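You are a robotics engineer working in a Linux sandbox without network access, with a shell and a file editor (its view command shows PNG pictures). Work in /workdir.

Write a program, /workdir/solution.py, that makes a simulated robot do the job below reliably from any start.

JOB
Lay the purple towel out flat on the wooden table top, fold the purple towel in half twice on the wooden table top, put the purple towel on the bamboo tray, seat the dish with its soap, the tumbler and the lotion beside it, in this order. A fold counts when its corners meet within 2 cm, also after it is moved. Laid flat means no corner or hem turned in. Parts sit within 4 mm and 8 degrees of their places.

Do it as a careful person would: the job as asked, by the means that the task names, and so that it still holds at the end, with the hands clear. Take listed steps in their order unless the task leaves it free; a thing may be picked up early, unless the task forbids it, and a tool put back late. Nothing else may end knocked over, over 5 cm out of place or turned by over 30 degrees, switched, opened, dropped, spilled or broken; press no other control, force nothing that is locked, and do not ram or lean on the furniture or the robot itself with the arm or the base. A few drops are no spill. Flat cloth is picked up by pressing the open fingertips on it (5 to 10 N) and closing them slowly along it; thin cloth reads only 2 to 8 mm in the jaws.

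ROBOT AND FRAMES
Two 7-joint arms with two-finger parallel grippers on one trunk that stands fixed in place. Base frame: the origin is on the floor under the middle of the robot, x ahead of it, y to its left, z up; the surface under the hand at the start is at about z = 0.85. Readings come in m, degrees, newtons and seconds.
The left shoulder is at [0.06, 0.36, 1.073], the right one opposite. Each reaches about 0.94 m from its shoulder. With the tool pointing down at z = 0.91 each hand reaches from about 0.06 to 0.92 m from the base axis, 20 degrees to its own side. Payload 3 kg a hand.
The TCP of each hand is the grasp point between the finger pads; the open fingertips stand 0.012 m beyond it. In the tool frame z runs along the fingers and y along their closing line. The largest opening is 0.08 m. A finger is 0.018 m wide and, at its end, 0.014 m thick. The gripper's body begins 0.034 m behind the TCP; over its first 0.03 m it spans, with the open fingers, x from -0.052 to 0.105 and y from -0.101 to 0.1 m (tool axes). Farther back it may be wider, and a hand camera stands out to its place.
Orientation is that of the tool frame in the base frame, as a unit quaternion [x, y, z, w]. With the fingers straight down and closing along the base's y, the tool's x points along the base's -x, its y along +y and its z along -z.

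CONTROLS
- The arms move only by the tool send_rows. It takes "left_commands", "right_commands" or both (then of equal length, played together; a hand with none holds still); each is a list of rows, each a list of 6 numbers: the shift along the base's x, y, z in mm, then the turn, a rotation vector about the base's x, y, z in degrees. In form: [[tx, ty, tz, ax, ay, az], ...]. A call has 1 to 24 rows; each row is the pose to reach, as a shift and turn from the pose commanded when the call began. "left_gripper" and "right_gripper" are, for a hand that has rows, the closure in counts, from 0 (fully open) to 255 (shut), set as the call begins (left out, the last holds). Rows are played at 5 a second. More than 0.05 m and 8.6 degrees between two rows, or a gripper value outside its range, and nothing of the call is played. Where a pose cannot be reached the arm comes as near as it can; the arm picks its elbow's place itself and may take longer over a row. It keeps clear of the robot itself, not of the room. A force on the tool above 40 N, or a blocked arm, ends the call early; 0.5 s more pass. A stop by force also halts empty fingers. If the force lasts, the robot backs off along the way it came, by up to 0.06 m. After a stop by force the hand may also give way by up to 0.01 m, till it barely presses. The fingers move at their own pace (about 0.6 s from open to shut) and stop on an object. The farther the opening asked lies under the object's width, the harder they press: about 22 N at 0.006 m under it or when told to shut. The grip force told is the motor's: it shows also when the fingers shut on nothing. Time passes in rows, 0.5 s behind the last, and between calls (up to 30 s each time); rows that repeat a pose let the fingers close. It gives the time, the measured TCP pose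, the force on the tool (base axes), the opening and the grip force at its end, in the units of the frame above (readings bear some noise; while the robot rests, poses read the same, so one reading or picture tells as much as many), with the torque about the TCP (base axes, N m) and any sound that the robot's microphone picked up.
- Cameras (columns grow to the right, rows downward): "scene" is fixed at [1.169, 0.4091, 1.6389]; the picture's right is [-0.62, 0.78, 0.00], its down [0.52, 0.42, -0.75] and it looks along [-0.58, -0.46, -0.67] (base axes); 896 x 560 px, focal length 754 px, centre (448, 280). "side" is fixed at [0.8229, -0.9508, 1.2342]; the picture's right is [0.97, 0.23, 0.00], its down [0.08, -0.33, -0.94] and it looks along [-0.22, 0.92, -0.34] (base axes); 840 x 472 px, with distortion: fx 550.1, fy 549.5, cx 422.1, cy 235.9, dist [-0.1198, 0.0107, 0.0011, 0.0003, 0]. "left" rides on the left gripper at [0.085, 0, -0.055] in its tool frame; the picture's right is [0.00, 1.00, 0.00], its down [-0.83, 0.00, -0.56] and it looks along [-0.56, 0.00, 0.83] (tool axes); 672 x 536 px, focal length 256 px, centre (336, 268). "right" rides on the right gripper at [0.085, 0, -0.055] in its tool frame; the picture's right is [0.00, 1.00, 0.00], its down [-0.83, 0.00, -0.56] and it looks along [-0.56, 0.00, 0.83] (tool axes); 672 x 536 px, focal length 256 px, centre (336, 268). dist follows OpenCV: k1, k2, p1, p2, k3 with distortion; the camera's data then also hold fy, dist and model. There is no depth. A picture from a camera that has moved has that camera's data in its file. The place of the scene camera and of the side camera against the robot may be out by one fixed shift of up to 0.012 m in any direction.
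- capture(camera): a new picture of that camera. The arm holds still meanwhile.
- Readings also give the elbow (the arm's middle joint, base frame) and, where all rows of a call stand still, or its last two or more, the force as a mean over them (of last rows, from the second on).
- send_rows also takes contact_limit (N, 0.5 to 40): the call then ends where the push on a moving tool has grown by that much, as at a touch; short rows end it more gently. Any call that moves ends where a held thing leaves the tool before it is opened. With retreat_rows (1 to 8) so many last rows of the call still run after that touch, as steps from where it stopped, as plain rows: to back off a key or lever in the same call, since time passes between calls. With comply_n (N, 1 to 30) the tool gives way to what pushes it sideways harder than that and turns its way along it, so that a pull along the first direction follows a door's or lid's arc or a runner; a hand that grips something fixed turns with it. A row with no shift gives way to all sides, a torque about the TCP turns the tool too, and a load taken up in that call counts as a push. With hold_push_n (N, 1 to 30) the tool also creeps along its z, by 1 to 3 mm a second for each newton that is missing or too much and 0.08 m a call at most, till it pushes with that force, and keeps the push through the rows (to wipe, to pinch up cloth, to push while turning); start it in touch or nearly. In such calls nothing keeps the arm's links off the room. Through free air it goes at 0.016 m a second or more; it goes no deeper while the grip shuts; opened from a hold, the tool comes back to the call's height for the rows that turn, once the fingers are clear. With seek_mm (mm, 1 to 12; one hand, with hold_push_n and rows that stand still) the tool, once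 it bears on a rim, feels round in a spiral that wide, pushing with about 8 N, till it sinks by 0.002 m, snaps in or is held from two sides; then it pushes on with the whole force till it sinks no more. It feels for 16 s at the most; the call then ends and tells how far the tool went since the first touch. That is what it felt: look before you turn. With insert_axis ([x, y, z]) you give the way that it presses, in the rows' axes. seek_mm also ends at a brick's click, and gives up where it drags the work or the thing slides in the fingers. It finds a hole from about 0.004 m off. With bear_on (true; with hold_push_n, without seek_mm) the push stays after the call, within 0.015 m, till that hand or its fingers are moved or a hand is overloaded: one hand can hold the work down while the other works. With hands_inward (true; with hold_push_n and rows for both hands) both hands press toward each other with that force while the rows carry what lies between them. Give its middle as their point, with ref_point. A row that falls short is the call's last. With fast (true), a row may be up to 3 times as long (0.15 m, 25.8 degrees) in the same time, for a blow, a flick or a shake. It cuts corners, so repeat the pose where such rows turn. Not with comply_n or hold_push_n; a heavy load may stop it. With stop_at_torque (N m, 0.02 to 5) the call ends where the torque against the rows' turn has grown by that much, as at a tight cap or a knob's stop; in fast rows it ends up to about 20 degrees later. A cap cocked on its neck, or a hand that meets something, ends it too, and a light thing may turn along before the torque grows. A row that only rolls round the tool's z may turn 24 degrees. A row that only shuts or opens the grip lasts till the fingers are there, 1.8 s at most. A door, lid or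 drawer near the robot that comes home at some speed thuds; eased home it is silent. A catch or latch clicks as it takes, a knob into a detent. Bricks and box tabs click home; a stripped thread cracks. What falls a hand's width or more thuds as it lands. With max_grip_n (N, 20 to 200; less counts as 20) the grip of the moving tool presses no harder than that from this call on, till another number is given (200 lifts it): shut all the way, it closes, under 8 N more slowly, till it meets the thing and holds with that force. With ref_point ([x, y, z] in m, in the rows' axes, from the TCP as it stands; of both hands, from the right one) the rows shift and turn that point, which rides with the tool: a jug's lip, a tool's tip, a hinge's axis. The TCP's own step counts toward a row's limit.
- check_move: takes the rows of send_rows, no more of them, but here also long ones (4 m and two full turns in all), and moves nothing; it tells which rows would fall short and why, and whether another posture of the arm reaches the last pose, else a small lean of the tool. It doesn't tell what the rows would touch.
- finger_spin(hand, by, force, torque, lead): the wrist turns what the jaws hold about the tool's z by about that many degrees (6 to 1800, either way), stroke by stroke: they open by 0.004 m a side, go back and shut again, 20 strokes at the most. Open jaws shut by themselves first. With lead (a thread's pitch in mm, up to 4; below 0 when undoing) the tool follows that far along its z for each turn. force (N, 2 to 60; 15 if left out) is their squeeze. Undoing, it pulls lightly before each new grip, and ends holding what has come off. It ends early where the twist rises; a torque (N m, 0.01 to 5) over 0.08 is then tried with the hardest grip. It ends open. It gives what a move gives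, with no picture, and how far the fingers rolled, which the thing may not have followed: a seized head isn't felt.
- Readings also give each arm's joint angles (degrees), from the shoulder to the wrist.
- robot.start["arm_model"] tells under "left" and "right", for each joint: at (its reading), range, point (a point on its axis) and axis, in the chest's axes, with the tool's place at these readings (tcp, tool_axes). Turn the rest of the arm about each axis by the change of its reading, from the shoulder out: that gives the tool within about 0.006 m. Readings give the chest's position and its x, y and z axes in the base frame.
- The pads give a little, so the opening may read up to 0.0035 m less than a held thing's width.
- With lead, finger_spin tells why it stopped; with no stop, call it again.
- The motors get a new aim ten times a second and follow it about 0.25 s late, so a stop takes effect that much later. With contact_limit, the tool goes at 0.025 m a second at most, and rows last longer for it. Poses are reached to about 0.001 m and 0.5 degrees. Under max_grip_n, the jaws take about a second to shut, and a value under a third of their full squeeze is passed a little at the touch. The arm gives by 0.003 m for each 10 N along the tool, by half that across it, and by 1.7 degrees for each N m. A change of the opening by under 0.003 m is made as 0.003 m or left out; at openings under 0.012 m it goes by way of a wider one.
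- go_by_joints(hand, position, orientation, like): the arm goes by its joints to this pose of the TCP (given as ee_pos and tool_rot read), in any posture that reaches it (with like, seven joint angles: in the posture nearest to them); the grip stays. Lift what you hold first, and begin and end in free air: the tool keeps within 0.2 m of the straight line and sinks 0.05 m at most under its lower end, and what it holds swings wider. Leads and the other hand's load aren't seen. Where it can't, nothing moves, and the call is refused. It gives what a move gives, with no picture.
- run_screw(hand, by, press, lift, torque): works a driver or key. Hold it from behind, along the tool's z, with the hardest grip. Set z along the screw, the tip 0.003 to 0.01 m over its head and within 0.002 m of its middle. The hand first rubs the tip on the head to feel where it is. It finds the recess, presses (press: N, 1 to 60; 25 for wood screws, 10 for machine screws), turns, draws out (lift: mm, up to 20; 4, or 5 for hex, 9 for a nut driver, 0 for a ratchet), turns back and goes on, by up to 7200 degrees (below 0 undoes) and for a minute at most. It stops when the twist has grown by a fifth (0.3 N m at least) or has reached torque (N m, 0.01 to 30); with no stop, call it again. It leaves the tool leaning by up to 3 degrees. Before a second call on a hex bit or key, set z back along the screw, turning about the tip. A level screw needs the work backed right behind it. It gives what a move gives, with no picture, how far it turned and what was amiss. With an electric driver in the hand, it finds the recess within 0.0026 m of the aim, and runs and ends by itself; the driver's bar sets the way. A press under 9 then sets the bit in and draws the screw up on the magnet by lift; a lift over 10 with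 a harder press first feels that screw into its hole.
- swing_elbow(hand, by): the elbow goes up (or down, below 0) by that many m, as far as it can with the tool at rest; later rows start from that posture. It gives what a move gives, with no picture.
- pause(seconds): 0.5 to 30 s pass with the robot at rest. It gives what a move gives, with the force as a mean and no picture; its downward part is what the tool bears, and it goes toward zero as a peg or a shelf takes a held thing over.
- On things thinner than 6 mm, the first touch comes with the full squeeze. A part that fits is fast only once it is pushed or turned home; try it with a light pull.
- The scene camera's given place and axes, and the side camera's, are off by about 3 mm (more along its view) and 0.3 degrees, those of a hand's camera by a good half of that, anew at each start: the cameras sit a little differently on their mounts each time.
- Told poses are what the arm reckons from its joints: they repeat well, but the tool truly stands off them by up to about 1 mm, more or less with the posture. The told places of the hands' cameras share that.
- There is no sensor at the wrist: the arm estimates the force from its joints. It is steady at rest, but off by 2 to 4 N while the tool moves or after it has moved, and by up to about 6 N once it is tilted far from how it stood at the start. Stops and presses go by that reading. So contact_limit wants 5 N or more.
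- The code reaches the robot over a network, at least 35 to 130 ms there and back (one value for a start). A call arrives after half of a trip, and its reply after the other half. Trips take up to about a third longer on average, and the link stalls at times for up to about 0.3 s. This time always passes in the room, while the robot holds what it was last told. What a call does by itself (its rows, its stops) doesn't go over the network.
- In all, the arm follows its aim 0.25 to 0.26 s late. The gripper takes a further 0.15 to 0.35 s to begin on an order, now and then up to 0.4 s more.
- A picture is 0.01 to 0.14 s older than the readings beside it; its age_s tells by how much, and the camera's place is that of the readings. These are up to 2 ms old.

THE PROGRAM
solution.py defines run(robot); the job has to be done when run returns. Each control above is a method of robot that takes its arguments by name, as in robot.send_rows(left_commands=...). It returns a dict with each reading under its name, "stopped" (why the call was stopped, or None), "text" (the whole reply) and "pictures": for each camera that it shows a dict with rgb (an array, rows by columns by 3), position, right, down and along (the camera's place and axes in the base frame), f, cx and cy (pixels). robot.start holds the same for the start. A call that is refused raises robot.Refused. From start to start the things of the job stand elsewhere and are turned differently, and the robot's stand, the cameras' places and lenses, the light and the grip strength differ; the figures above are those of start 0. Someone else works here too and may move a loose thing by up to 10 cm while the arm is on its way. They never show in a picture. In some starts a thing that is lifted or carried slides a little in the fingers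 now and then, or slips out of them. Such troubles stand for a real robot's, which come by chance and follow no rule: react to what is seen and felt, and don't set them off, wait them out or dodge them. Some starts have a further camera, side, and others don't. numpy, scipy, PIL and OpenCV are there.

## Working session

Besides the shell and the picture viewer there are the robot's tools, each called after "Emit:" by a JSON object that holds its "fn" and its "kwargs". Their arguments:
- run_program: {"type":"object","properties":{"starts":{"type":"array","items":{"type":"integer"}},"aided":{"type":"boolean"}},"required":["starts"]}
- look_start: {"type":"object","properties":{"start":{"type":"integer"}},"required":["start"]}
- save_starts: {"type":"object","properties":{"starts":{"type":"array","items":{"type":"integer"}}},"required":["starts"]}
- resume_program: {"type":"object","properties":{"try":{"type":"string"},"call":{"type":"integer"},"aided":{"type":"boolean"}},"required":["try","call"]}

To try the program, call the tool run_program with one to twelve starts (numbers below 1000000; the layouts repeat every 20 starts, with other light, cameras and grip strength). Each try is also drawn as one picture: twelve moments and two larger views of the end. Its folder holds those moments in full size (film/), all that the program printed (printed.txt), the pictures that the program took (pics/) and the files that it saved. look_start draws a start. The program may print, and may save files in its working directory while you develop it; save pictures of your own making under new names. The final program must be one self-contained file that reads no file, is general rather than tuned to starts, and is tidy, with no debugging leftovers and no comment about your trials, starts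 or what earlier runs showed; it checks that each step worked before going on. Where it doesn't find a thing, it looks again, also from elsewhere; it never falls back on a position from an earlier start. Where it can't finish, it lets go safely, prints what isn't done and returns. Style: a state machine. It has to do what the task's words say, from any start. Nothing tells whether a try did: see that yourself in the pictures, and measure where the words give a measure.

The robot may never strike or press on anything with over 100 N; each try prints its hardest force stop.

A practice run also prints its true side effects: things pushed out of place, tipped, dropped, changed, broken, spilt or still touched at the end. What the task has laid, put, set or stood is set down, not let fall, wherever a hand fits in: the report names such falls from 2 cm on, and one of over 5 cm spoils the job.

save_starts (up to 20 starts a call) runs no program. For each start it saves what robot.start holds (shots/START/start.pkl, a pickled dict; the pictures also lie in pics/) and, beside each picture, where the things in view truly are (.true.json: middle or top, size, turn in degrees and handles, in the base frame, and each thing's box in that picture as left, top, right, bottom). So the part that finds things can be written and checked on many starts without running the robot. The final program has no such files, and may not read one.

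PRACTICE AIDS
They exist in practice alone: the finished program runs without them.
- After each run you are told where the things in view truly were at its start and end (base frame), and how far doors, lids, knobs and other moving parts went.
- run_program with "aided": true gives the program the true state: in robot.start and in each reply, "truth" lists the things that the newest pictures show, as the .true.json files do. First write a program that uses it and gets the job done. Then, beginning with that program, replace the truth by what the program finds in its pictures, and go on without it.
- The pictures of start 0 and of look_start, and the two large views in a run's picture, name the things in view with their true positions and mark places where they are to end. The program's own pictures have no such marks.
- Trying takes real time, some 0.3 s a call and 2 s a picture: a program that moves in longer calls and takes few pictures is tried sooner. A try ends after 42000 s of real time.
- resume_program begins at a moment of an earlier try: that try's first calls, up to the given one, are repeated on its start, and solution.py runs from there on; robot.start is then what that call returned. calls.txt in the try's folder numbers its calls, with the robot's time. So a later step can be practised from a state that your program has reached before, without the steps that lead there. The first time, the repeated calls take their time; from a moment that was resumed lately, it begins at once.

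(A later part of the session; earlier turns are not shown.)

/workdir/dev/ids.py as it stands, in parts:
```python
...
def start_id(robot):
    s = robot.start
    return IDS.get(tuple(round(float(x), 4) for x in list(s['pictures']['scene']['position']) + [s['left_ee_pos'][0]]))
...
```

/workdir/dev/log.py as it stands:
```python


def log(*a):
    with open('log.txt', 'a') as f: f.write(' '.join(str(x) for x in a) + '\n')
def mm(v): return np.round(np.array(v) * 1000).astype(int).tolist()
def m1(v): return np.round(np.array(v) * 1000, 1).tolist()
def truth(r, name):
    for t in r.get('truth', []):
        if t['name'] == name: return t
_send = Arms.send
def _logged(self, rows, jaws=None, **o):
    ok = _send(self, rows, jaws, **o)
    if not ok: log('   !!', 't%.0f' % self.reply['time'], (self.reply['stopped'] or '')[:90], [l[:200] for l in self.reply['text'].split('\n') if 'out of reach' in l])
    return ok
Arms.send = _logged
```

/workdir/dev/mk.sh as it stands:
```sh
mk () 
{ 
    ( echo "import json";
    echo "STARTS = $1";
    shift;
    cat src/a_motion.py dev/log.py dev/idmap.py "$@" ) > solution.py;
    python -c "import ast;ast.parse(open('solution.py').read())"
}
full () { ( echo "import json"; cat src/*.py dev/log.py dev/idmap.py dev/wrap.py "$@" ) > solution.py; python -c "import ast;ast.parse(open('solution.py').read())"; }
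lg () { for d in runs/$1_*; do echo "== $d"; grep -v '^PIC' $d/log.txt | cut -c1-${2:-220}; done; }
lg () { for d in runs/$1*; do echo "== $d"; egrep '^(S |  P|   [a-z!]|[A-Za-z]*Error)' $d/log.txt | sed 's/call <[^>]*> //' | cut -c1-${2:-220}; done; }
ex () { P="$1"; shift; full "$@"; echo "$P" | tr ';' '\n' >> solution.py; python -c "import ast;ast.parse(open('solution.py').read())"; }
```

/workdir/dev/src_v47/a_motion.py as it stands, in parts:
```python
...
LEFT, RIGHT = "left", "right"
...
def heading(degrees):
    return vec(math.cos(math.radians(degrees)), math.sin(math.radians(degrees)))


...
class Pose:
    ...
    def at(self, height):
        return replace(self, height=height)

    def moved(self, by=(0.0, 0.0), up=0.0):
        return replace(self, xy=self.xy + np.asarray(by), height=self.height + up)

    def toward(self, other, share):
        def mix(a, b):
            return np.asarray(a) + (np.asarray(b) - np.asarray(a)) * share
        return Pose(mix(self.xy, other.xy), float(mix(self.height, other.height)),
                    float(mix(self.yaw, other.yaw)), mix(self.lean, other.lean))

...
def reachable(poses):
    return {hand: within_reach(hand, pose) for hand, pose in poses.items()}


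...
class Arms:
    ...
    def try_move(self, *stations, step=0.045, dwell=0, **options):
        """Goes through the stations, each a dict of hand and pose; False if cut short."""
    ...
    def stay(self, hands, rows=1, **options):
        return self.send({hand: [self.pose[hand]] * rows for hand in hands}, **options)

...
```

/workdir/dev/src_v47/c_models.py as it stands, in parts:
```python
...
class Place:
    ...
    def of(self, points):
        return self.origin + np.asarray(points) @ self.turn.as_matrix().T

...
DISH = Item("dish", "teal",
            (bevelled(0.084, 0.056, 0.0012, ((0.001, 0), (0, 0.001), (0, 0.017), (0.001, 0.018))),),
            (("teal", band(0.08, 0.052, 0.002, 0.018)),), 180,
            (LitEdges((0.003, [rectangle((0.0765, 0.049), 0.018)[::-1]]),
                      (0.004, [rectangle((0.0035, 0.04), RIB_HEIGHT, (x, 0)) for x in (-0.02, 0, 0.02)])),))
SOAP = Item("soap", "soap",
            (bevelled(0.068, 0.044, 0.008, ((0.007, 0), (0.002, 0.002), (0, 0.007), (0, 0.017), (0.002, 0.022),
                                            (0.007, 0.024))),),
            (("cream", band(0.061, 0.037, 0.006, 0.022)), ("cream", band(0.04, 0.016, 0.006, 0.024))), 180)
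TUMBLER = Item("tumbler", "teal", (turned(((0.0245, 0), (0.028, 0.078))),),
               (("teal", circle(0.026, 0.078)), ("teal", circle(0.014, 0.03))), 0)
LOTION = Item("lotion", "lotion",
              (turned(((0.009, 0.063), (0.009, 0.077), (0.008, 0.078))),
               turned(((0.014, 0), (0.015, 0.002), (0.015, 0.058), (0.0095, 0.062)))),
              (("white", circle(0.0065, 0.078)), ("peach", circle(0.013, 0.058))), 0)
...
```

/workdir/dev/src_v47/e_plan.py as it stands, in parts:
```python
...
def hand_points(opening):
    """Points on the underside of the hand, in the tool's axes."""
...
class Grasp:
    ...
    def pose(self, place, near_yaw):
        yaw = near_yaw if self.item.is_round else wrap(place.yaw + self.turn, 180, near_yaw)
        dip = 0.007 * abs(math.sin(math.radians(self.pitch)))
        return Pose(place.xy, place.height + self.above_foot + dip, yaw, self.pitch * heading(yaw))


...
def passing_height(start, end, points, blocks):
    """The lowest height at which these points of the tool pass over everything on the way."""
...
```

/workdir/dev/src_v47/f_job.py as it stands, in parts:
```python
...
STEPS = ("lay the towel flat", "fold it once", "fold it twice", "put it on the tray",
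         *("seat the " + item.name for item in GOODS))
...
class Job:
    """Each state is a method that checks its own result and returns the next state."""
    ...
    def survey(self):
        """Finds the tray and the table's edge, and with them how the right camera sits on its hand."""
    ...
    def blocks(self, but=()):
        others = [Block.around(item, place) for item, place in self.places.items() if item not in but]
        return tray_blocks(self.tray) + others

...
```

View /workdir/runs/048_start0/film.png

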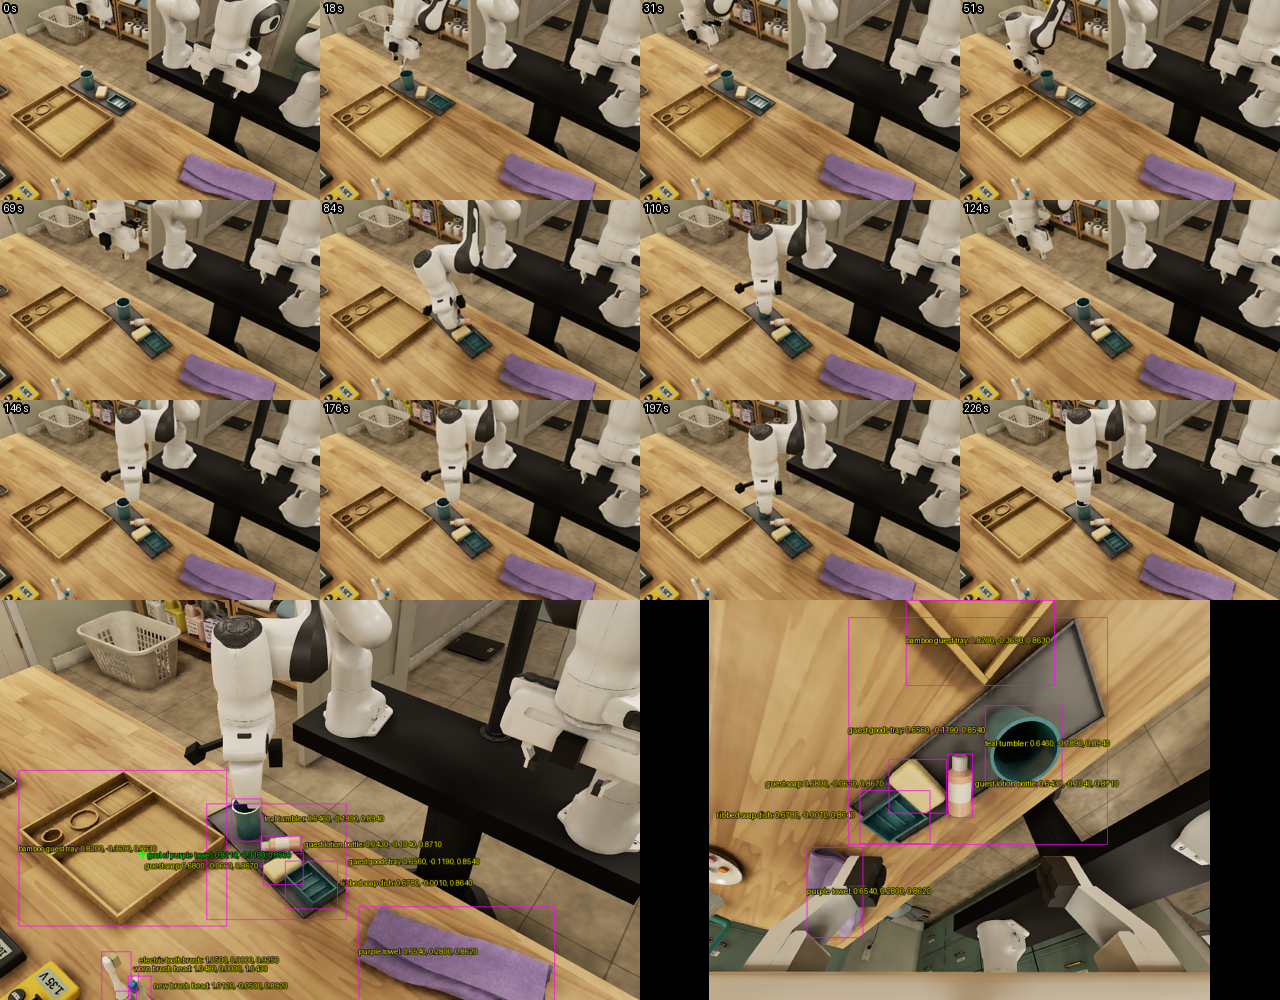

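View /workdir/runs/048_start5/film.png

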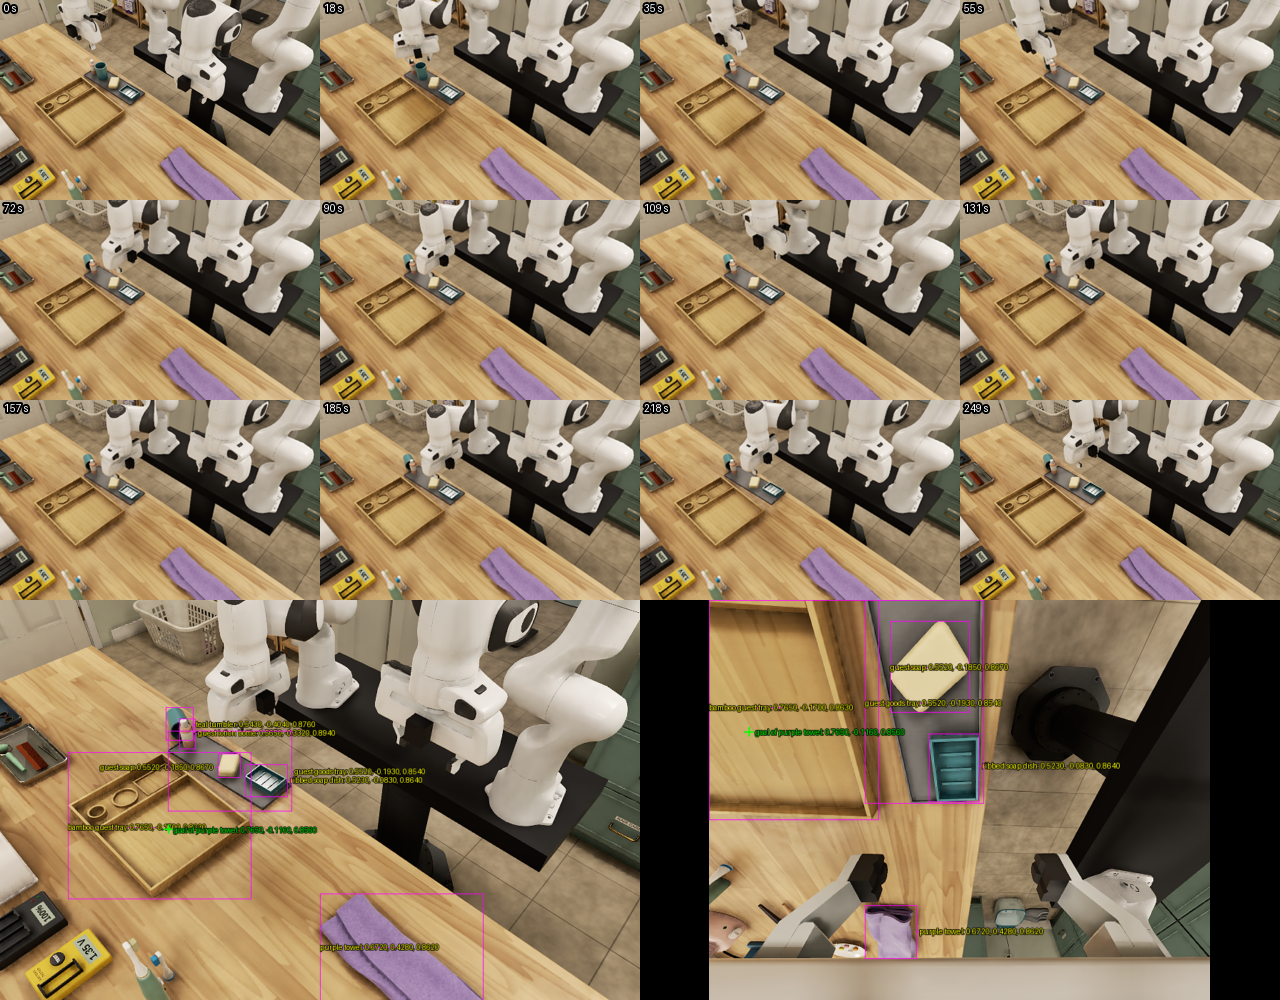

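```bash
cd /workdir && cat > dev/t9.py <<'E'

T = {0: (LOTION, .1, 40), 1: (TUMBLER, .15, 35), 2: (LOTION, .45, 0), 3: (TUMBLER, .45, 0), 4: (LOTION, .75, 0), 5: (TUMBLER, .7, 0),
     6: (LOTION, .3, 40), 7: (TUMBLER, .35, 35), 8: (DISH, .5, 0), 9: (SOAP, .7, 0), 10: (LOTION, .9, 30), 11: (TUMBLER, .9, 25)}
def run(robot):
    job = Job(robot); s = start_id(robot); log('start', s)
    item, share, lean = T[s]; once = [1]
    carry = Job.carry_to
    def dropping(self, pose):
        if self.grasp.item is not item or not once: return carry(self, pose)
        once.pop(); a = self.arms
        load = np.vstack([hand_points(self.grasp.width), self.held.of(np.vstack(item.parts))])
        h = passing_height(a.pose[RIGHT].moved(up=0.02), pose, load, self.blocks())
        p = a.pose[RIGHT].at(h); q = p.toward(pose.at(h), share)
        a.try_move(reachable({RIGHT: p}), reachable({RIGHT: q}), step=.03)
        if lean: a.try_move(reachable({RIGHT: replace(q, lean=-lean * heading(q.yaw))}))
        a.stay([RIGHT], 1, jaws=self.grasp.width + .012)
        a.try_move(reachable({RIGHT: q.moved(up=.06)})); a.stay([RIGHT], 1, jaws=0)
        a.try_move(reachable({RIGHT: pose.at(.16)}))
        log('   dropped from', mm(h - self.grasp.above_foot))
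    Job.carry_to = dropping
    try:
        job.survey(); job.todo = STEPS[4:]; job.run(job.find_item)
    except Exception: log(traceback.format_exc())
E
source dev/mk.sh && full dev/t9.py
```

```text
(no output)
```

Emit:
{"fn": "run_program", "kwargs": {"starts": [0,1,2,3,4,5,6,7,8,9,10,11], "aided": true}}

```text
start 0: the program ran to its end; ended at 191 s after 140 calls; force stops 0; side effects: none; picture: runs/049_start0/film.png
truly, at the start (base frame, m): purple towel middle [0.654, 0.28, 0.862], its own corners [[0.699, 0.144, 0.853], [0.707, 0.143, 0.871], [0.661, 0.422, 0.877], [0.587, 0.414, 0.853]], 31% lying open; wooden table top top [0.935, -0.3, 0.85], turned -90.0 degrees; bamboo tray top [0.815, -0.317, 0.856], turned -90.0 degrees; ribbed soap dish middle [0.608, -0.259, 0.864], turned 1.0 degrees; guest soap middle [0.611, -0.363, 0.867], turned -54.0 degrees; teal tumbler middle [0.613, -0.445, 0.894], turned -89.0 degrees; guest lotion bottle middle [0.591, -0.506, 0.894], turned -99.0 degrees; guest goods tray middle [0.611, -0.371, 0.854], turned -89.0 degrees; bamboo guest tray middle [0.815, -0.37, 0.863], turned -90.0 degrees; orange tablet middle [0.859, 0.335, 0.857], turned 90.0 degrees; pink tablet middle [0.88, 0.314, 0.857], turned 90.0 degrees
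truly, at the end (base frame, m): purple towel middle [0.654, 0.28, 0.862], its own corners [[0.699, 0.144, 0.853], [0.707, 0.143, 0.871], [0.661, 0.422, 0.877], [0.587, 0.414, 0.853]], 31% lying open; wooden table top top [0.935, -0.3, 0.85], turned -90.0 degrees; bamboo tray top [0.815, -0.316, 0.856], turned -90.0 degrees; ribbed soap dish middle [0.746, -0.478, 0.865], turned 90.0 degrees; guest soap middle [0.746, -0.478, 0.877], turned -90.0 degrees; teal tumbler middle [0.835, -0.479, 0.895], turned -86.0 degrees; guest lotion bottle middle [0.903, -0.477, 0.895], turned -100.0 degrees; bamboo guest tray middle [0.815, -0.37, 0.863], turned -90.0 degrees; guest goods tray middle [0.611, -0.371, 0.854], turned -89.0 degrees; nail lamp start button middle [1.117, -0.551, 0.958], slid to -0.0 (shut 0.0, open 0.003); nail lamp middle [1.15, -0.515, 0.903], turned -90.0 degrees; battery charger middle [1.145, -0.315, 0.869], turned -90.0 degrees; tweezers leg middle [0.877, -0.764, 0.858], turned to -0.0 degrees (shut 6.0, open 0.0); tweezers middle [0.883, -0.765, 0.858], turned -88.0 degrees; battery tester button middle [1.128, -0.204, 0.874], slid to -0.0 (shut 0.0, open 0.003); battery tester middle [1.12, -0.185, 0.867], turned -90.0 degrees
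truly, parts that move: nail lamp start button slides from 0 (shut) to 3 (open) mm: -0 at the start, -0 to -0 on the way, -0 at the end; tweezers leg turns from 6 (shut) to 0 (open) degrees: -0 at the start, -0 to -0 on the way, -0 at the end; battery tester button slides from 0 (shut) to 3 (open) mm: -0 at the start, -0 to -0 on the way, -0 at the end

start 1: the program ran to its end; ended at 173 s after 151 calls; force stops 0; side effects: none; picture: runs/049_start1/film.png
truly, at the start (base frame, m): purple towel middle [0.501, 0.351, 0.862], its own corners [[0.514, 0.209, 0.853], [0.521, 0.206, 0.871], [0.54, 0.489, 0.878], [0.466, 0.497, 0.853]], 31% lying open; wooden table top top [0.835, -0.15, 0.85], turned -90.0 degrees; bamboo tray top [0.715, -0.166, 0.856], turned -90.0 degrees; ribbed soap dish middle [0.516, -0.126, 0.864], turned -2.0 degrees; guest soap middle [0.513, -0.23, 0.867], turned -57.0 degrees; teal tumbler middle [0.51, -0.312, 0.894], turned -92.0 degrees; guest lotion bottle middle [0.508, -0.378, 0.894], turned -92.0 degrees; guest goods tray middle [0.512, -0.238, 0.854], turned -92.0 degrees; bamboo guest tray middle [0.715, -0.22, 0.863], turned -90.0 degrees; pink tablet middle [0.78, 0.464, 0.857], turned 90.0 degrees; orange tablet middle [0.759, 0.485, 0.857], turned 90.0 degrees; worn brush head middle [0.948, 0.15, 1.043], turned -90.0 degrees; foundation brush middle [0.86, 0.307, 0.857], turned 87.0 degrees; tablet dish middle [0.78, 0.485, 0.857], turned 90.0 degrees; yellow tablet middle [0.801, 0.485, 0.857], turned 90.0 degrees; white tablet middle [0.78, 0.506, 0.857], turned 90.0 degrees
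truly, at the end (base frame, m): purple towel middle [0.501, 0.351, 0.862], its own corners [[0.514, 0.209, 0.853], [0.521, 0.206, 0.871], [0.54, 0.489, 0.878], [0.466, 0.497, 0.853]], 31% lying open; wooden table top top [0.835, -0.15, 0.85], turned -90.0 degrees; bamboo tray top [0.715, -0.166, 0.856], turned -90.0 degrees; ribbed soap dish middle [0.647, -0.328, 0.865], turned -90.0 degrees; guest soap middle [0.646, -0.328, 0.877], turned -90.0 degrees; teal tumbler middle [0.536, -0.331, 0.9], turned -87.0 degrees; guest lotion bottle middle [0.508, -0.378, 0.894], turned -92.0 degrees; bamboo guest tray middle [0.715, -0.22, 0.863], turned -90.0 degrees; guest goods tray middle [0.512, -0.238, 0.854], turned -92.0 degrees; nail lamp start button middle [1.017, -0.401, 0.958], slid to -0.0 (shut 0.0, open 0.003); orange tablet middle [0.759, 0.485, 0.857], turned 90.0 degrees; pink tablet middle [0.78, 0.464, 0.857], turned 90.0 degrees
truly, parts that move: nail lamp start button slides from 0 (shut) to 3 (open) mm: -0 at the start, -0 to -0 on the way, -0 at the end; tweezers leg turns from 6 (shut) to 0 (open) degrees: -0 at the start, -0 to -0 on the way, -0 at the end; battery tester button slides from 0 (shut) to 3 (open) mm: -0 at the start, -0 to -0 on the way, -0 at the end

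start 2: the program ran to its end; ended at 258 s after 173 calls; force stops 0; side effects: none; picture: runs/049_start2/film.png
truly, at the start (base frame, m): purple towel middle [0.507, 0.228, 0.862], its own corners [[0.495, 0.086, 0.853], [0.501, 0.082, 0.871], [0.569, 0.357, 0.877], [0.498, 0.378, 0.853]], 31% lying open; wooden table top top [0.785, -0.3, 0.85], turned -90.0 degrees; bamboo tray top [0.665, -0.316, 0.856], turned -90.0 degrees; ribbed soap dish middle [0.46, -0.247, 0.864], turned 1.0 degrees; guest soap middle [0.462, -0.351, 0.867], turned -54.0 degrees; teal tumbler middle [0.447, -0.441, 0.894], turned 179.0 degrees; guest lotion bottle middle [0.465, -0.499, 0.894], turned -89.0 degrees; guest goods tray middle [0.462, -0.359, 0.854], turned -89.0 degrees; worn brush head middle [0.898, 0.0, 1.043], turned -90.0 degrees; bamboo guest tray middle [0.665, -0.37, 0.863], turned -90.0 degrees; toothbrush button middle [0.885, 0.0, 0.95], slid to -0.0 (shut 0.0, open 0.003); foundation brush middle [0.81, 0.157, 0.857], turned 87.0 degrees; electric toothbrush middle [0.9, 0.0, 0.925], turned -90.0 degrees; powder brush middle [0.85, 0.157, 0.86], turned 94.0 degrees; new brush head middle [0.862, -0.05, 0.892], turned 90.0 degrees; pink tablet middle [0.73, 0.314, 0.857], turned 90.0 degrees
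truly, at the end (base frame, m): purple towel middle [0.507, 0.228, 0.862], its own corners [[0.495, 0.086, 0.853], [0.501, 0.082, 0.871], [0.569, 0.357, 0.877], [0.498, 0.378, 0.853]], 31% lying open; wooden table top top [0.785, -0.3, 0.85], turned -90.0 degrees; bamboo tray top [0.665, -0.316, 0.856], turned -90.0 degrees; ribbed soap dish middle [0.597, -0.478, 0.865], turned 90.0 degrees; guest soap middle [0.597, -0.478, 0.877], turned -89.0 degrees; teal tumbler middle [0.685, -0.477, 0.895], turned 179.0 degrees; guest lotion bottle middle [0.753, -0.477, 0.895], turned -174.0 degrees; bamboo guest tray middle [0.665, -0.37, 0.863], turned -90.0 degrees; guest goods tray middle [0.462, -0.359, 0.854], turned -89.0 degrees; nail lamp start button middle [0.967, -0.551, 0.958], slid to -0.0 (shut 0.0, open 0.003); orange tablet middle [0.709, 0.335, 0.857], turned 90.0 degrees; pink tablet middle [0.73, 0.314, 0.857], turned 90.0 degrees; white tablet middle [0.73, 0.356, 0.857], turned 90.0 degrees; tablet dish middle [0.73, 0.335, 0.857], turned 90.0 degrees; water jug middle [0.717, 0.5, 0.915], turned -180.0 degrees; yellow tablet middle [0.751, 0.335, 0.857], turned 90.0 degrees
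truly, parts that move: toothbrush button slides from 0 (shut) to 3 (open) mm: -0 at the start, -0 to -0 on the way, -0 at the end; nail lamp start button slides from 0 (shut) to 3 (open) mm: -0 at the start, -0 to -0 on the way, -0 at the end; tweezers leg turns from 6 (shut) to 0 (open) degrees: -0 at the start, -0 to -0 on the way, -0 at the end; battery tester button slides from 0 (shut) to 3 (open) mm: -0 at the start, -0 to -0 on the way, -0 at the end

start 3: the program ran to its end; ended at 263 s after 221 calls; force stops 0; side effects: none; picture: runs/049_start3/film.png
truly, at the start (base frame, m): purple towel middle [0.565, 0.33, 0.862], its own corners [[0.61, 0.194, 0.853], [0.617, 0.193, 0.871], [0.572, 0.473, 0.877], [0.498, 0.464, 0.853]], 31% lying open; wooden table top top [0.835, -0.2, 0.85], turned -90.0 degrees; bamboo tray top [0.715, -0.216, 0.856], turned -90.0 degrees; ribbed soap dish middle [0.519, -0.174, 0.864], turned -2.0 degrees; guest soap middle [0.515, -0.278, 0.867], turned -57.0 degrees; teal tumbler middle [0.512, -0.36, 0.894], turned -92.0 degrees; guest lotion bottle middle [0.51, -0.426, 0.894], turned -92.0 degrees; guest goods tray middle [0.515, -0.286, 0.854], turned -92.0 degrees; bamboo guest tray middle [0.715, -0.27, 0.863], turned -90.0 degrees; worn brush head middle [0.948, 0.1, 1.043], turned -90.0 degrees; toothbrush button middle [0.935, 0.1, 0.95], slid to -0.0 (shut 0.0, open 0.003); foundation brush middle [0.86, 0.257, 0.857], turned 87.0 degrees; pink tablet middle [0.78, 0.414, 0.857], turned 90.0 degrees; powder brush middle [0.9, 0.257, 0.86], turned 94.0 degrees; electric toothbrush middle [0.95, 0.1, 0.925], turned -90.0 degrees; orange tablet middle [0.759, 0.435, 0.857], turned 90.0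 degrees
truly, at the end (base frame, m): purple towel middle [0.565, 0.33, 0.862], its own corners [[0.61, 0.194, 0.853], [0.617, 0.193, 0.871], [0.572, 0.473, 0.877], [0.498, 0.464, 0.853]], 31% lying open; wooden table top top [0.835, -0.2, 0.85], turned -90.0 degrees; bamboo tray top [0.715, -0.216, 0.856], turned -90.0 degrees; ribbed soap dish middle [0.646, -0.378, 0.865], turned -90.0 degrees; guest soap middle [0.644, -0.378, 0.877], turned -91.0 degrees; teal tumbler middle [0.541, -0.374, 0.883], turned -91.0 degrees; guest lotion bottle middle [0.509, -0.426, 0.894], turned -93.0 degrees; guest goods tray middle [0.515, -0.286, 0.854], turned -92.0 degrees; bamboo guest tray middle [0.715, -0.27, 0.863], turned -90.0 degrees; orange tablet middle [0.759, 0.435, 0.857], turned 90.0 degrees; pink tablet middle [0.78, 0.414, 0.857], turned 90.0 degrees; tweezers leg middle [0.777, -0.663, 0.858], turned to -0.0 degrees (shut 6.0, open 0.0); tweezers middle [0.783, -0.665, 0.858], turned -88.0 degrees; tablet dish middle [0.78, 0.435, 0.857], turned 90.0 degrees; white tablet middle [0.78, 0.456, 0.857], turned 90.0 degrees
truly, parts that move: toothbrush button slides from 0 (shut) to 3 (open) mm: -0 at the start, -0 to -0 on the way, -0 at the end; nail lamp start button slides from 0 (shut) to 3 (open) mm: -0 at the start, -0 to -0 on the way, -0 at the end; tweezers leg turns from 6 (shut) to 0 (open) degrees: -0 at the start, -0 to -0 on the way, -0 at the end

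start 4: the program ran to its end; ended at 426 s after 337 calls; force stops 0; side effects: none; picture: runs/049_start4/film.png
truly, at the start (base frame, m): purple towel middle [0.613, 0.349, 0.862], its own corners [[0.589, 0.208, 0.853], [0.595, 0.204, 0.871], [0.686, 0.472, 0.877], [0.616, 0.499, 0.853]], 31% lying open; wooden table top top [0.885, -0.15, 0.85], turned -90.0 degrees; bamboo tray top [0.765, -0.166, 0.856], turned -90.0 degrees; ribbed soap dish middle [0.556, -0.118, 0.864], turned -3.0 degrees; guest soap middle [0.551, -0.222, 0.867], turned -58.0 degrees; teal tumbler middle [0.547, -0.304, 0.894], turned -93.0 degrees; guest lotion bottle middle [0.543, -0.37, 0.894], turned -93.0 degrees; guest goods tray middle [0.55, -0.23, 0.854], turned -93.0 degrees; bamboo guest tray middle [0.765, -0.22, 0.863], turned -90.0 degrees; orange tablet middle [0.809, 0.485, 0.857], turned 90.0 degrees; pink tablet middle [0.83, 0.464, 0.857], turned 90.0 degrees; tablet dish middle [0.83, 0.485, 0.857], turned 90.0 degrees
truly, at the end (base frame, m): purple towel middle [0.613, 0.349, 0.862], its own corners [[0.589, 0.208, 0.853], [0.595, 0.204, 0.871], [0.686, 0.472, 0.877], [0.616, 0.499, 0.853]], 31% lying open; wooden table top top [0.885, -0.15, 0.85], turned -90.0 degrees; bamboo tray top [0.765, -0.166, 0.856], turned -90.0 degrees; ribbed soap dish middle [0.697, -0.328, 0.865], turned -90.0 degrees; guest soap middle [0.697, -0.328, 0.877], turned -90.0 degrees; teal tumbler middle [0.783, -0.328, 0.895], turned -95.0 degrees; guest lotion bottle middle [0.782, -0.329, 0.9], turned -124.0 degrees; tweezers leg middle [0.827, -0.613, 0.858], turned to -0.0 degrees (shut 6.0, open 0.0); tweezers middle [0.833, -0.615, 0.858], turned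 -88.0 degrees; pocket comb middle [0.866, -0.635, 0.856], turned -92.0 degrees; steel tool tray middle [0.87, -0.655, 0.858], turned -90.0 degrees; jade face roller middle [0.905, -0.652, 0.863], turned -89.0 degrees; uv sanitizer start button middle [1.028, -0.705, 0.888], slid to -0.0 (shut 0.0, open 0.003); uv sanitizer lid middle [1.099, -0.63, 0.922], turned to -0.0 degrees (shut 0.0, open 105.0); nail lamp start button middle [1.067, -0.401, 0.958], slid to -0.0 (shut 0.0, open 0.003); uv sanitizer middle [1.1, -0.63, 0.882], turned -90.0 degrees
truly, parts that move: nail lamp start button slides from 0 (shut) to 3 (open) mm: -0 at the start, -0 to -0 on the way, -0 at the end; tweezers leg turns from 6 (shut) to 0 (open) degrees: -0 at the start, -0 to -0 on the way, -0 at the end; battery tester button slides from 0 (shut) to 3 (open) mm: -0 at the start, -0 to -0 on the way, -0 at the end; uv sanitizer start button slides from 0 (shut) to 3 (open) mm: -0 at the start, -0 to -0 on the way, -0 at the end; uv sanitizer lid turns from 0 (shut) to 105 (open) degrees: -0 at the start, -0 to -0 on the way, -0 at the end

start 5: the program ran to its end; ended at 139 s after 117 calls; force stops 0; side effects: none; picture: runs/049_start5/film.png
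truly, at the start (base frame, m): purple towel middle [0.672, 0.428, 0.862], its own corners [[0.669, 0.285, 0.853], [0.676, 0.282, 0.871], [0.726, 0.561, 0.878], [0.654, 0.577, 0.853]], 31% lying open; wooden table top top [0.885, -0.1, 0.85], turned -90.0 degrees; bamboo tray top [0.765, -0.116, 0.856], turned -90.0 degrees; ribbed soap dish middle [0.546, -0.081, 0.864], turned 4.0 degrees; guest soap middle [0.554, -0.185, 0.867], turned -51.0 degrees; teal tumbler middle [0.561, -0.267, 0.894], turned -86.0 degrees; guest lotion bottle middle [0.566, -0.332, 0.894], turned -86.0 degrees; guest goods tray middle [0.555, -0.193, 0.854], turned -86.0 degrees; bamboo guest tray middle [0.765, -0.17, 0.863], turned -90.0 degrees; foundation brush middle [0.91, 0.357, 0.857], turned 87.0 degrees; orange tablet middle [0.809, 0.535, 0.857], turned 90.0 degrees; worn brush head middle [0.998, 0.2, 1.043], turned -90.0 degrees; pink tablet middle [0.83, 0.514, 0.857], turned 90.0 degrees
truly, at the end (base frame, m): purple towel middle [0.672, 0.428, 0.862], its own corners [[0.669, 0.285, 0.853], [0.676, 0.282, 0.871], [0.726, 0.561, 0.878], [0.654, 0.577, 0.853]], 31% lying open; wooden table top top [0.885, -0.1, 0.85], turned -90.0 degrees; bamboo tray top [0.765, -0.116, 0.856], turned -90.0 degrees; ribbed soap dish middle [0.696, -0.278, 0.865], turned -90.0 degrees; guest soap middle [0.696, -0.28, 0.877], turned -90.0 degrees; teal tumbler middle [0.716, -0.301, 0.928], turned -77.0 degrees; guest lotion bottle middle [0.566, -0.332, 0.894], turned -86.0 degrees; guest goods tray middle [0.555, -0.193, 0.854], turned -86.0 degrees; bamboo guest tray middle [0.765, -0.17, 0.863], turned -90.0 degrees
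truly, parts that move: nail lamp start button slides from 0 (shut) to 3 (open) mm: -0 at the start, -0 to -0 on the way, -0 at the end; tweezers leg turns from 6 (shut) to 0 (open) degrees: -0 at the start, -0 to -0 on the way, -0 at the end; battery tester button slides from 0 (shut) to 3 (open) mm: -0 at the start, -0 to -0 on the way, -0 at the end

start 6: the program ran to its end; ended at 377 s after 262 calls; force stops 0; side effects: none; picture: runs/049_start6/film.png
truly, at the start (base frame, m): purple towel middle [0.517, 0.452, 0.862], its own corners [[0.513, 0.309, 0.853], [0.519, 0.306, 0.871], [0.573, 0.584, 0.878], [0.5, 0.601, 0.853]], 30% lying open; wooden table top top [0.785, -0.15, 0.85], turned -90.0 degrees; bamboo tray top [0.665, -0.167, 0.856], turned -90.0 degrees; ribbed soap dish middle [0.47, -0.107, 0.864], turned -5.0 degrees; guest soap middle [0.462, -0.211, 0.867], turned -60.0 degrees; teal tumbler middle [0.455, -0.293, 0.894], turned -95.0 degrees; guest lotion bottle middle [0.45, -0.358, 0.894], turned -95.0 degrees; guest goods tray middle [0.461, -0.219, 0.854], turned -95.0 degrees; bamboo guest tray middle [0.665, -0.22, 0.863], turned -90.0 degrees; worn brush head middle [0.898, 0.15, 1.043], turned -90.0 degrees; toothbrush button middle [0.885, 0.15, 0.95], slid to -0.0 (shut 0.0, open 0.003); foundation brush middle [0.81, 0.307, 0.857], turned 87.0 degrees; new brush head middle [0.862, 0.1, 0.892], turned 90.0 degrees; electric toothbrush middle [0.9, 0.15, 0.925], turned -90.0 degrees; powder brush middle [0.85, 0.307, 0.86], turned 94.0 degrees; pink tablet middle [0.73, 0.464, 0.857], turned 90.0 degrees
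truly, at the end (base frame, m): purple towel middle [0.517, 0.452, 0.862], its own corners [[0.513, 0.309, 0.853], [0.519, 0.306, 0.871], [0.573, 0.584, 0.878], [0.5, 0.601, 0.853]], 30% lying open; wooden table top top [0.785, -0.15, 0.85], turned -90.0 degrees; bamboo tray top [0.665, -0.167, 0.856], turned -90.0 degrees; ribbed soap dish middle [0.597, -0.327, 0.865], turned -90.0 degrees; guest soap middle [0.599, -0.326, 0.877], turned -93.0 degrees; teal tumbler middle [0.685, -0.328, 0.895], turned -97.0 degrees; guest lotion bottle middle [0.752, -0.328, 0.895], turned 72.0 degrees; bamboo guest tray middle [0.665, -0.22, 0.863], turned -90.0 degrees; guest goods tray middle [0.461, -0.219, 0.854], turned -95.0 degrees; nail lamp start button middle [0.967, -0.401, 0.958], slid to -0.0 (shut 0.0, open 0.003); orange tablet middle [0.709, 0.485, 0.857], turned 90.0 degrees; pink tablet middle [0.73, 0.464, 0.857], turned 90.0 degrees; tablet dish middle [0.73, 0.485, 0.857], turned 90.0 degrees; nail lamp middle [1.0, -0.365, 0.903], turned -90.0 degrees; white tablet middle [0.73, 0.506, 0.857], turned 90.0 degrees; yellow tablet middle [0.751, 0.485, 0.857], turned 90.0 degrees
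truly, parts that move: toothbrush button slides from 0 (shut) to 3 (open) mm: -0 at the start, -0 to -0 on the way, -0 at the end; nail lamp start button slides from 0 (shut) to 3 (open) mm: -0 at the start, -0 to -0 on the way, -0 at the end; tweezers leg turns from 6 (shut) to 0 (open) degrees: -0 at the start, -0 to -0 on the way, -0 at the end; battery tester button slides from 0 (shut) to 3 (open) mm: -0 at the start, -0 to -0 on the way, -0 at the end

start 7: the program ran to its end; ended at 331 s after 260 calls; force stops 0; side effects: none; picture: runs/049_start7/film.png
truly, at the start (base frame, m): purple towel middle [0.584, 0.321, 0.862], its own corners [[0.658, 0.198, 0.853], [0.665, 0.199, 0.871], [0.56, 0.462, 0.877], [0.49, 0.437, 0.853]], 31% lying open; wooden table top top [0.835, -0.25, 0.85], turned -90.0 degrees; bamboo tray top [0.715, -0.266, 0.856], turned -90.0 degrees; ribbed soap dish middle [0.494, -0.233, 0.864], turned 3.0 degrees; guest soap middle [0.501, -0.337, 0.867], turned -52.0 degrees; teal tumbler middle [0.506, -0.419, 0.894], turned -87.0 degrees; guest lotion bottle middle [0.51, -0.484, 0.894], turned -87.0 degrees; guest goods tray middle [0.501, -0.345, 0.854], turned -87.0 degrees; bamboo guest tray middle [0.715, -0.32, 0.863], turned -90.0 degrees; orange tablet middle [0.759, 0.385, 0.857], turned 90.0 degrees; pink tablet middle [0.78, 0.364, 0.857], turned 90.0 degrees
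truly, at the end (base frame, m): purple towel middle [0.584, 0.321, 0.862], its own corners [[0.658, 0.198, 0.853], [0.665, 0.199, 0.871], [0.56, 0.462, 0.877], [0.49, 0.437, 0.853]], 31% lying open; wooden table top top [0.835, -0.25, 0.85], turned -90.0 degrees; bamboo tray top [0.715, -0.266, 0.856], turned -90.0 degrees; ribbed soap dish middle [0.647, -0.427, 0.865], turned 90.0 degrees; guest soap middle [0.647, -0.426, 0.877], turned -90.0 degrees; teal tumbler middle [0.554, -0.067, 0.889], turned -5.0 degrees; guest lotion bottle middle [0.51, -0.484, 0.894], turned -87.0 degrees; guest goods tray middle [0.501, -0.345, 0.854], turned -87.0 degrees; bamboo guest tray middle [0.715, -0.32, 0.863], turned -90.0 degrees; new brush head middle [0.912, 0.0, 0.892], turned 90.0 degrees; toothbrush button middle [0.935, 0.05, 0.95], slid to -0.0 (shut 0.0, open 0.003); worn brush head middle [0.948, 0.05, 1.043], turned -90.0 degrees; orange tablet middle [0.759, 0.385, 0.857], turned 90.0 degrees; pink tablet middle [0.78, 0.364, 0.857], turned 90.0 degrees; tablet dish middle [0.78, 0.385, 0.857], turned 90.0 degrees; electric toothbrush middle [0.95, 0.05, 0.925], turned -90.0 degrees
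truly, parts that move: nail lamp start button slides from 0 (shut) to 3 (open) mm: -0 at the start, -0 to -0 on the way, -0 at the end; tweezers leg turns from 6 (shut) to 0 (open) degrees: -0 at the start, -0 to -0 on the way, -0 at the end; toothbrush button slides from 0 (shut) to 3 (open) mm: -0 at the start, -0 to -0 on the way, -0 at the end

start 8: the program ran to its end; ended at 101 s after 86 calls; force stops 0; side effects: none; picture: runs/049_start8/film.png
truly, at the start (base frame, m): purple towel middle [0.601, 0.437, 0.862], its own corners [[0.604, 0.294, 0.853], [0.611, 0.291, 0.871], [0.65, 0.571, 0.878], [0.577, 0.585, 0.853]], 31% lying open; wooden table top top [0.835, -0.15, 0.85], turned -90.0 degrees; bamboo tray top [0.715, -0.167, 0.856], turned -90.0 degrees; ribbed soap dish middle [0.515, -0.108, 0.864], turned 0.0 degrees; guest soap middle [0.515, -0.212, 0.867], turned -55.0 degrees; teal tumbler middle [0.515, -0.294, 0.894], turned -90.0 degrees; guest lotion bottle middle [0.543, -0.358, 0.894], turned 152.0 degrees; guest goods tray middle [0.515, -0.22, 0.854], turned -90.0 degrees; bamboo guest tray middle [0.715, -0.22, 0.863], turned -90.0 degrees; foundation brush middle [0.86, 0.307, 0.857], turned 87.0 degrees; worn brush head middle [0.948, 0.15, 1.043], turned -90.0 degrees; pink tablet middle [0.78, 0.464, 0.857], turned 90.0 degrees; orange tablet middle [0.759, 0.485, 0.857], turned 90.0 degrees; toothbrush button middle [0.935, 0.15, 0.95], slid to -0.0 (shut 0.0, open 0.003); tablet dish middle [0.78, 0.485, 0.857], turned 90.0 degrees; powder brush middle [0.9, 0.307, 0.86], turned 94.0 degrees
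truly, at the end (base frame, m): purple towel middle [0.601, 0.437, 0.862], its own corners [[0.604, 0.294, 0.853], [0.611, 0.291, 0.871], [0.65, 0.571, 0.878], [0.577, 0.585, 0.853]], 31% lying open; wooden table top top [0.835, -0.15, 0.85], turned -90.0 degrees; bamboo tray top [0.715, -0.167, 0.856], turned -90.0 degrees; ribbed soap dish middle [0.611, -0.221, 0.88], turned -45.0 degrees; guest soap middle [0.515, -0.212, 0.867], turned -55.0 degrees; teal tumbler middle [0.515, -0.294, 0.894], turned -90.0 degrees; guest lotion bottle middle [0.543, -0.358, 0.894], turned 152.0 degrees; guest goods tray middle [0.515, -0.22, 0.854], turned -90.0 degrees; bamboo guest tray middle [0.715, -0.22, 0.863], turned -90.0 degrees; orange tablet middle [0.759, 0.485, 0.857], turned 90.0 degrees; tweezers leg middle [0.777, -0.614, 0.858], turned to -0.0 degrees (shut 6.0, open 0.0); tweezers middle [0.783, -0.615, 0.858], turned -88.0 degrees; pink tablet middle [0.78, 0.464, 0.857], turned 90.0 degrees
truly, parts that move: toothbrush button slides from 0 (shut) to 3 (open) mm: -0 at the start, -0 to -0 on the way, -0 at the end; nail lamp start button slides from 0 (shut) to 3 (open) mm: -0 at the start, -0 to -0 on the way, -0 at the end; tweezers leg turns from 6 (shut) to 0 (open) degrees: -0 at the start, -0 to -0 on the way, -0 at the end; battery tester button slides from 0 (shut) to 3 (open) mm: -0 at the start, -0 to -0 on the way, -0 at the end

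start 9: the program ran to its end; ended at 206 s after 152 calls; force stops 0; side effects: none; picture: runs/049_start9/film.png
truly, at the start (base frame, m): purple towel middle [0.596, 0.427, 0.862], its own corners [[0.64, 0.291, 0.853], [0.647, 0.29, 0.871], [0.604, 0.57, 0.877], [0.53, 0.561, 0.853]], 31% lying open; wooden table top top [0.835, -0.15, 0.85], turned -90.0 degrees; bamboo tray top [0.715, -0.166, 0.856], turned -90.0 degrees; ribbed soap dish middle [0.506, -0.125, 0.864], turned -1.0 degrees; guest soap middle [0.505, -0.229, 0.867], turned -56.0 degrees; teal tumbler middle [0.504, -0.311, 0.894], turned -91.0 degrees; guest lotion bottle middle [0.503, -0.377, 0.894], turned -91.0 degrees; bamboo guest tray middle [0.715, -0.22, 0.863], turned -90.0 degrees; guest goods tray middle [0.505, -0.237, 0.854], turned -91.0 degrees; worn brush head middle [0.948, 0.15, 1.043], turned -90.0 degrees; toothbrush button middle [0.935, 0.15, 0.95], slid to -0.0 (shut 0.0, open 0.003)
truly, at the end (base frame, m): purple towel middle [0.596, 0.427, 0.862], its own corners [[0.64, 0.291, 0.853], [0.647, 0.29, 0.871], [0.604, 0.57, 0.877], [0.53, 0.561, 0.853]], 31% lying open; wooden table top top [0.835, -0.15, 0.85], turned -90.0 degrees; bamboo tray top [0.715, -0.166, 0.856], turned -90.0 degrees; ribbed soap dish middle [0.648, -0.328, 0.865], turned -90.0 degrees; guest soap middle [0.649, -0.329, 0.877], turned -91.0 degrees; teal tumbler middle [0.736, -0.328, 0.895], turned -90.0 degrees; guest lotion bottle middle [0.804, -0.327, 0.895], turned -90.0 degrees; bamboo guest tray middle [0.715, -0.22, 0.863], turned -90.0 degrees; guest goods tray middle [0.505, -0.237, 0.854], turned -91.0 degrees; nail lamp start button middle [1.017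, -0.401, 0.958], slid to -0.0 (shut 0.0, open 0.003); nail lamp middle [1.05, -0.365, 0.903], turned -90.0 degrees; battery charger middle [1.045, -0.165, 0.869], turned -90.0 degrees; tweezers leg middle [0.777, -0.613, 0.858], turned to -0.0 degrees (shut 6.0, open 0.0); tweezers middle [0.783, -0.615, 0.858], turned -88.0 degrees; battery tester button middle [1.028, -0.054, 0.874], slid to -0.0 (shut 0.0, open 0.003); battery tester middle [1.02, -0.035, 0.867], turned -90.0 degrees
truly, parts that move: toothbrush button slides from 0 (shut) to 3 (open) mm: -0 at the start, -0 to -0 on the way, -0 at the end; nail lamp start button slides from 0 (shut) to 3 (open) mm: -0 at the start, -0 to -0 on the way, -0 at the end; tweezers leg turns from 6 (shut) to 0 (open) degrees: -0 at the start, -0 to -0 on the way, -0 at the end; battery tester button slides from 0 (shut) to 3 (open) mm: -0 at the start, -0 to -0 on the way, -0 at the end

start 10: the program ran to its end; ended at 374 s after 289 calls; force stops 0; side effects: none; picture: runs/049_start10/film.png
truly, at the start (base frame, m): purple towel middle [0.566, 0.369, 0.862], its own corners [[0.611, 0.233, 0.853], [0.618, 0.232, 0.871], [0.573, 0.512, 0.878], [0.499, 0.503, 0.853]], 31% lying open; wooden table top top [0.835, -0.2, 0.85], turned -90.0 degrees; bamboo tray top [0.715, -0.216, 0.856], turned -90.0 degrees; ribbed soap dish middle [0.512, -0.153, 0.864], turned -3.0 degrees; guest soap middle [0.506, -0.257, 0.867], turned -58.0 degrees; teal tumbler middle [0.501, -0.339, 0.894], turned -93.0 degrees; guest lotion bottle middle [0.497, -0.405, 0.894], turned -93.0 degrees; guest goods tray middle [0.505, -0.265, 0.854], turned -93.0 degrees; pink tablet middle [0.78, 0.414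, 0.857], turned 90.0 degrees; orange tablet middle [0.759, 0.435, 0.857], turned 90.0 degrees; tablet dish middle [0.78, 0.435, 0.857], turned 90.0 degrees; foundation brush middle [0.86, 0.257, 0.857], turned 87.0 degrees; yellow tablet middle [0.801, 0.435, 0.857], turned 90.0 degrees; white tablet middle [0.78, 0.456, 0.857], turned 90.0 degrees; worn brush head middle [0.948, 0.1, 1.043], turned -90.0 degrees; bamboo guest tray middle [0.715, -0.27, 0.863], turned -90.0 degrees
truly, at the end (base frame, m): purple towel middle [0.566, 0.369, 0.862], its own corners [[0.611, 0.233, 0.853], [0.618, 0.232, 0.871], [0.573, 0.512, 0.878], [0.499, 0.503, 0.853]], 31% lying open; wooden table top top [0.835, -0.2, 0.85], turned -90.0 degrees; bamboo tray top [0.715, -0.216, 0.856], turned -90.0 degrees; ribbed soap dish middle [0.647, -0.378, 0.865], turned -90.0 degrees; guest soap middle [0.647, -0.378, 0.877], turned -90.0 degrees; teal tumbler middle [0.734, -0.378, 0.895], turned -94.0 degrees; guest lotion bottle middle [0.955, -0.259, 0.865], turned -178.0 degrees; tweezers leg middle [0.777, -0.663, 0.858], turned to -0.0 degrees (shut 6.0, open 0.0); tweezers middle [0.783, -0.665, 0.858], turned -88.0 degrees; pocket comb middle [0.816, -0.685, 0.856], turned -92.0 degrees; steel tool tray middle [0.82, -0.705, 0.858], turned -90.0 degrees; jade face roller middle [0.855, -0.702, 0.863], turned -89.0 degrees; uv sanitizer start button middle [0.978, -0.755, 0.888], slid to -0.0 (shut 0.0, open 0.003); nail lamp start button middle [1.017, -0.451, 0.958], slid to -0.0 (shut 0.0, open 0.003); gold ring middle [0.792, -0.875, 0.857], turned 90.0 degrees; uv sanitizer lid middle [1.05, -0.68, 0.922], turned to -0.0 degrees (shut 0.0, open 105.0)
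truly, parts that move: nail lamp start button slides from 0 (shut) to 3 (open) mm: -0 at the start, -0 to -0 on the way, -0 at the end; tweezers leg turns from 6 (shut) to 0 (open) degrees: -0 at the start, -0 to -0 on the way, -0 at the end; battery tester button slides from 0 (shut) to 3 (open) mm: -0 at the start, -0 to -0 on the way, -0 at the end; uv sanitizer start button slides from 0 (shut) to 3 (open) mm: -0 at the start, -0 to -0 on the way, -0 at the end; uv sanitizer lid turns from 0 (shut) to 105 (open) degrees: -0 at the start, -0 to -0 on the way, -0 at the end

start 11: the program ran to its end; ended at 248 s after 181 calls; force stops 0; side effects: none; picture: runs/049_start11/film.png
truly, at the start (base frame, m): purple towel middle [0.547, 0.232, 0.862], its own corners [[0.593, 0.096, 0.853], [0.601, 0.095, 0.871], [0.553, 0.375, 0.878], [0.479, 0.365, 0.853]], 31% lying open; wooden table top top [0.785, -0.3, 0.85], turned -90.0 degrees; bamboo tray top [0.665, -0.317, 0.856], turned -90.0 degrees; ribbed soap dish middle [0.467, -0.257, 0.864], turned -3.0 degrees; guest soap middle [0.461, -0.36, 0.867], turned -58.0 degrees; teal tumbler middle [0.457, -0.442, 0.894], turned -93.0 degrees; guest lotion bottle middle [0.453, -0.508, 0.894], turned -93.0 degrees; guest goods tray middle [0.461, -0.368, 0.854], turned -93.0 degrees; bamboo guest tray middle [0.665, -0.37, 0.863], turned -90.0 degrees; foundation brush middle [0.81, 0.157, 0.857], turned 87.0 degrees; pink tablet middle [0.73, 0.314, 0.857], turned 90.0 degrees; worn brush head middle [0.898, 0.0, 1.043], turned -90.0 degrees; orange tablet middle [0.709, 0.335, 0.857], turned 90.0 degrees; tablet dish middle [0.73, 0.335, 0.857], turned 90.0 degrees; toothbrush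 button middle [0.885, 0.0, 0.95], slid to -0.0 (shut 0.0, open 0.003); powder brush middle [0.85, 0.157, 0.86], turned 94.0 degrees
truly, at the end (base frame, m): purple towel middle [0.547, 0.232, 0.862], its own corners [[0.593, 0.096, 0.853], [0.601, 0.095, 0.871], [0.553, 0.375, 0.878], [0.479, 0.365, 0.853]], 31% lying open; wooden table top top [0.785, -0.3, 0.85], turned -90.0 degrees; bamboo tray top [0.665, -0.317, 0.856], turned -90.0 degrees; ribbed soap dish middle [0.596, -0.478, 0.865], turned -90.0 degrees; guest soap middle [0.594, -0.479, 0.877], turned -89.0 degrees; teal tumbler middle [0.684, -0.479, 0.895], turned -155.0 degrees; guest lotion bottle middle [0.753, -0.478, 0.895], turned -94.0 degrees; bamboo guest tray middle [0.665, -0.37, 0.863], turned -90.0 degrees; guest goods tray middle [0.461, -0.368, 0.854], turned -93.0 degrees; nail lamp start button middle [0.967, -0.551, 0.958], slid to -0.0 (shut 0.0, open 0.003); orange tablet middle [0.709, 0.335, 0.857], turned 90.0 degrees; pink tablet middle [0.73, 0.314, 0.857], turned 90.0 degrees; white tablet middle [0.73, 0.356, 0.857], turned 90.0 degrees; tablet dish middle [0.73, 0.335, 0.857], turned 90.0 degrees; water jug middle [0.717, 0.5, 0.915], turned 180.0 degrees; yellow tablet middle [0.751, 0.335, 0.857], turned 90.0 degrees
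truly, parts that move: toothbrush button slides from 0 (shut) to 3 (open) mm: -0 at the start, -0 to -0 on the way, -0 at the end; nail lamp start button slides from 0 (shut) to 3 (open) mm: -0 at the start, -0 to -0 on the way, -0 at the end; tweezers leg turns from 6 (shut) to 0 (open) degrees: -0 at the start, -0 to -0 on the way, -0 at the end; battery tester button slides from 0 (shut) to 3 (open) mm: -0 at the start, -0 to -0 on the way, -0 at the end
```

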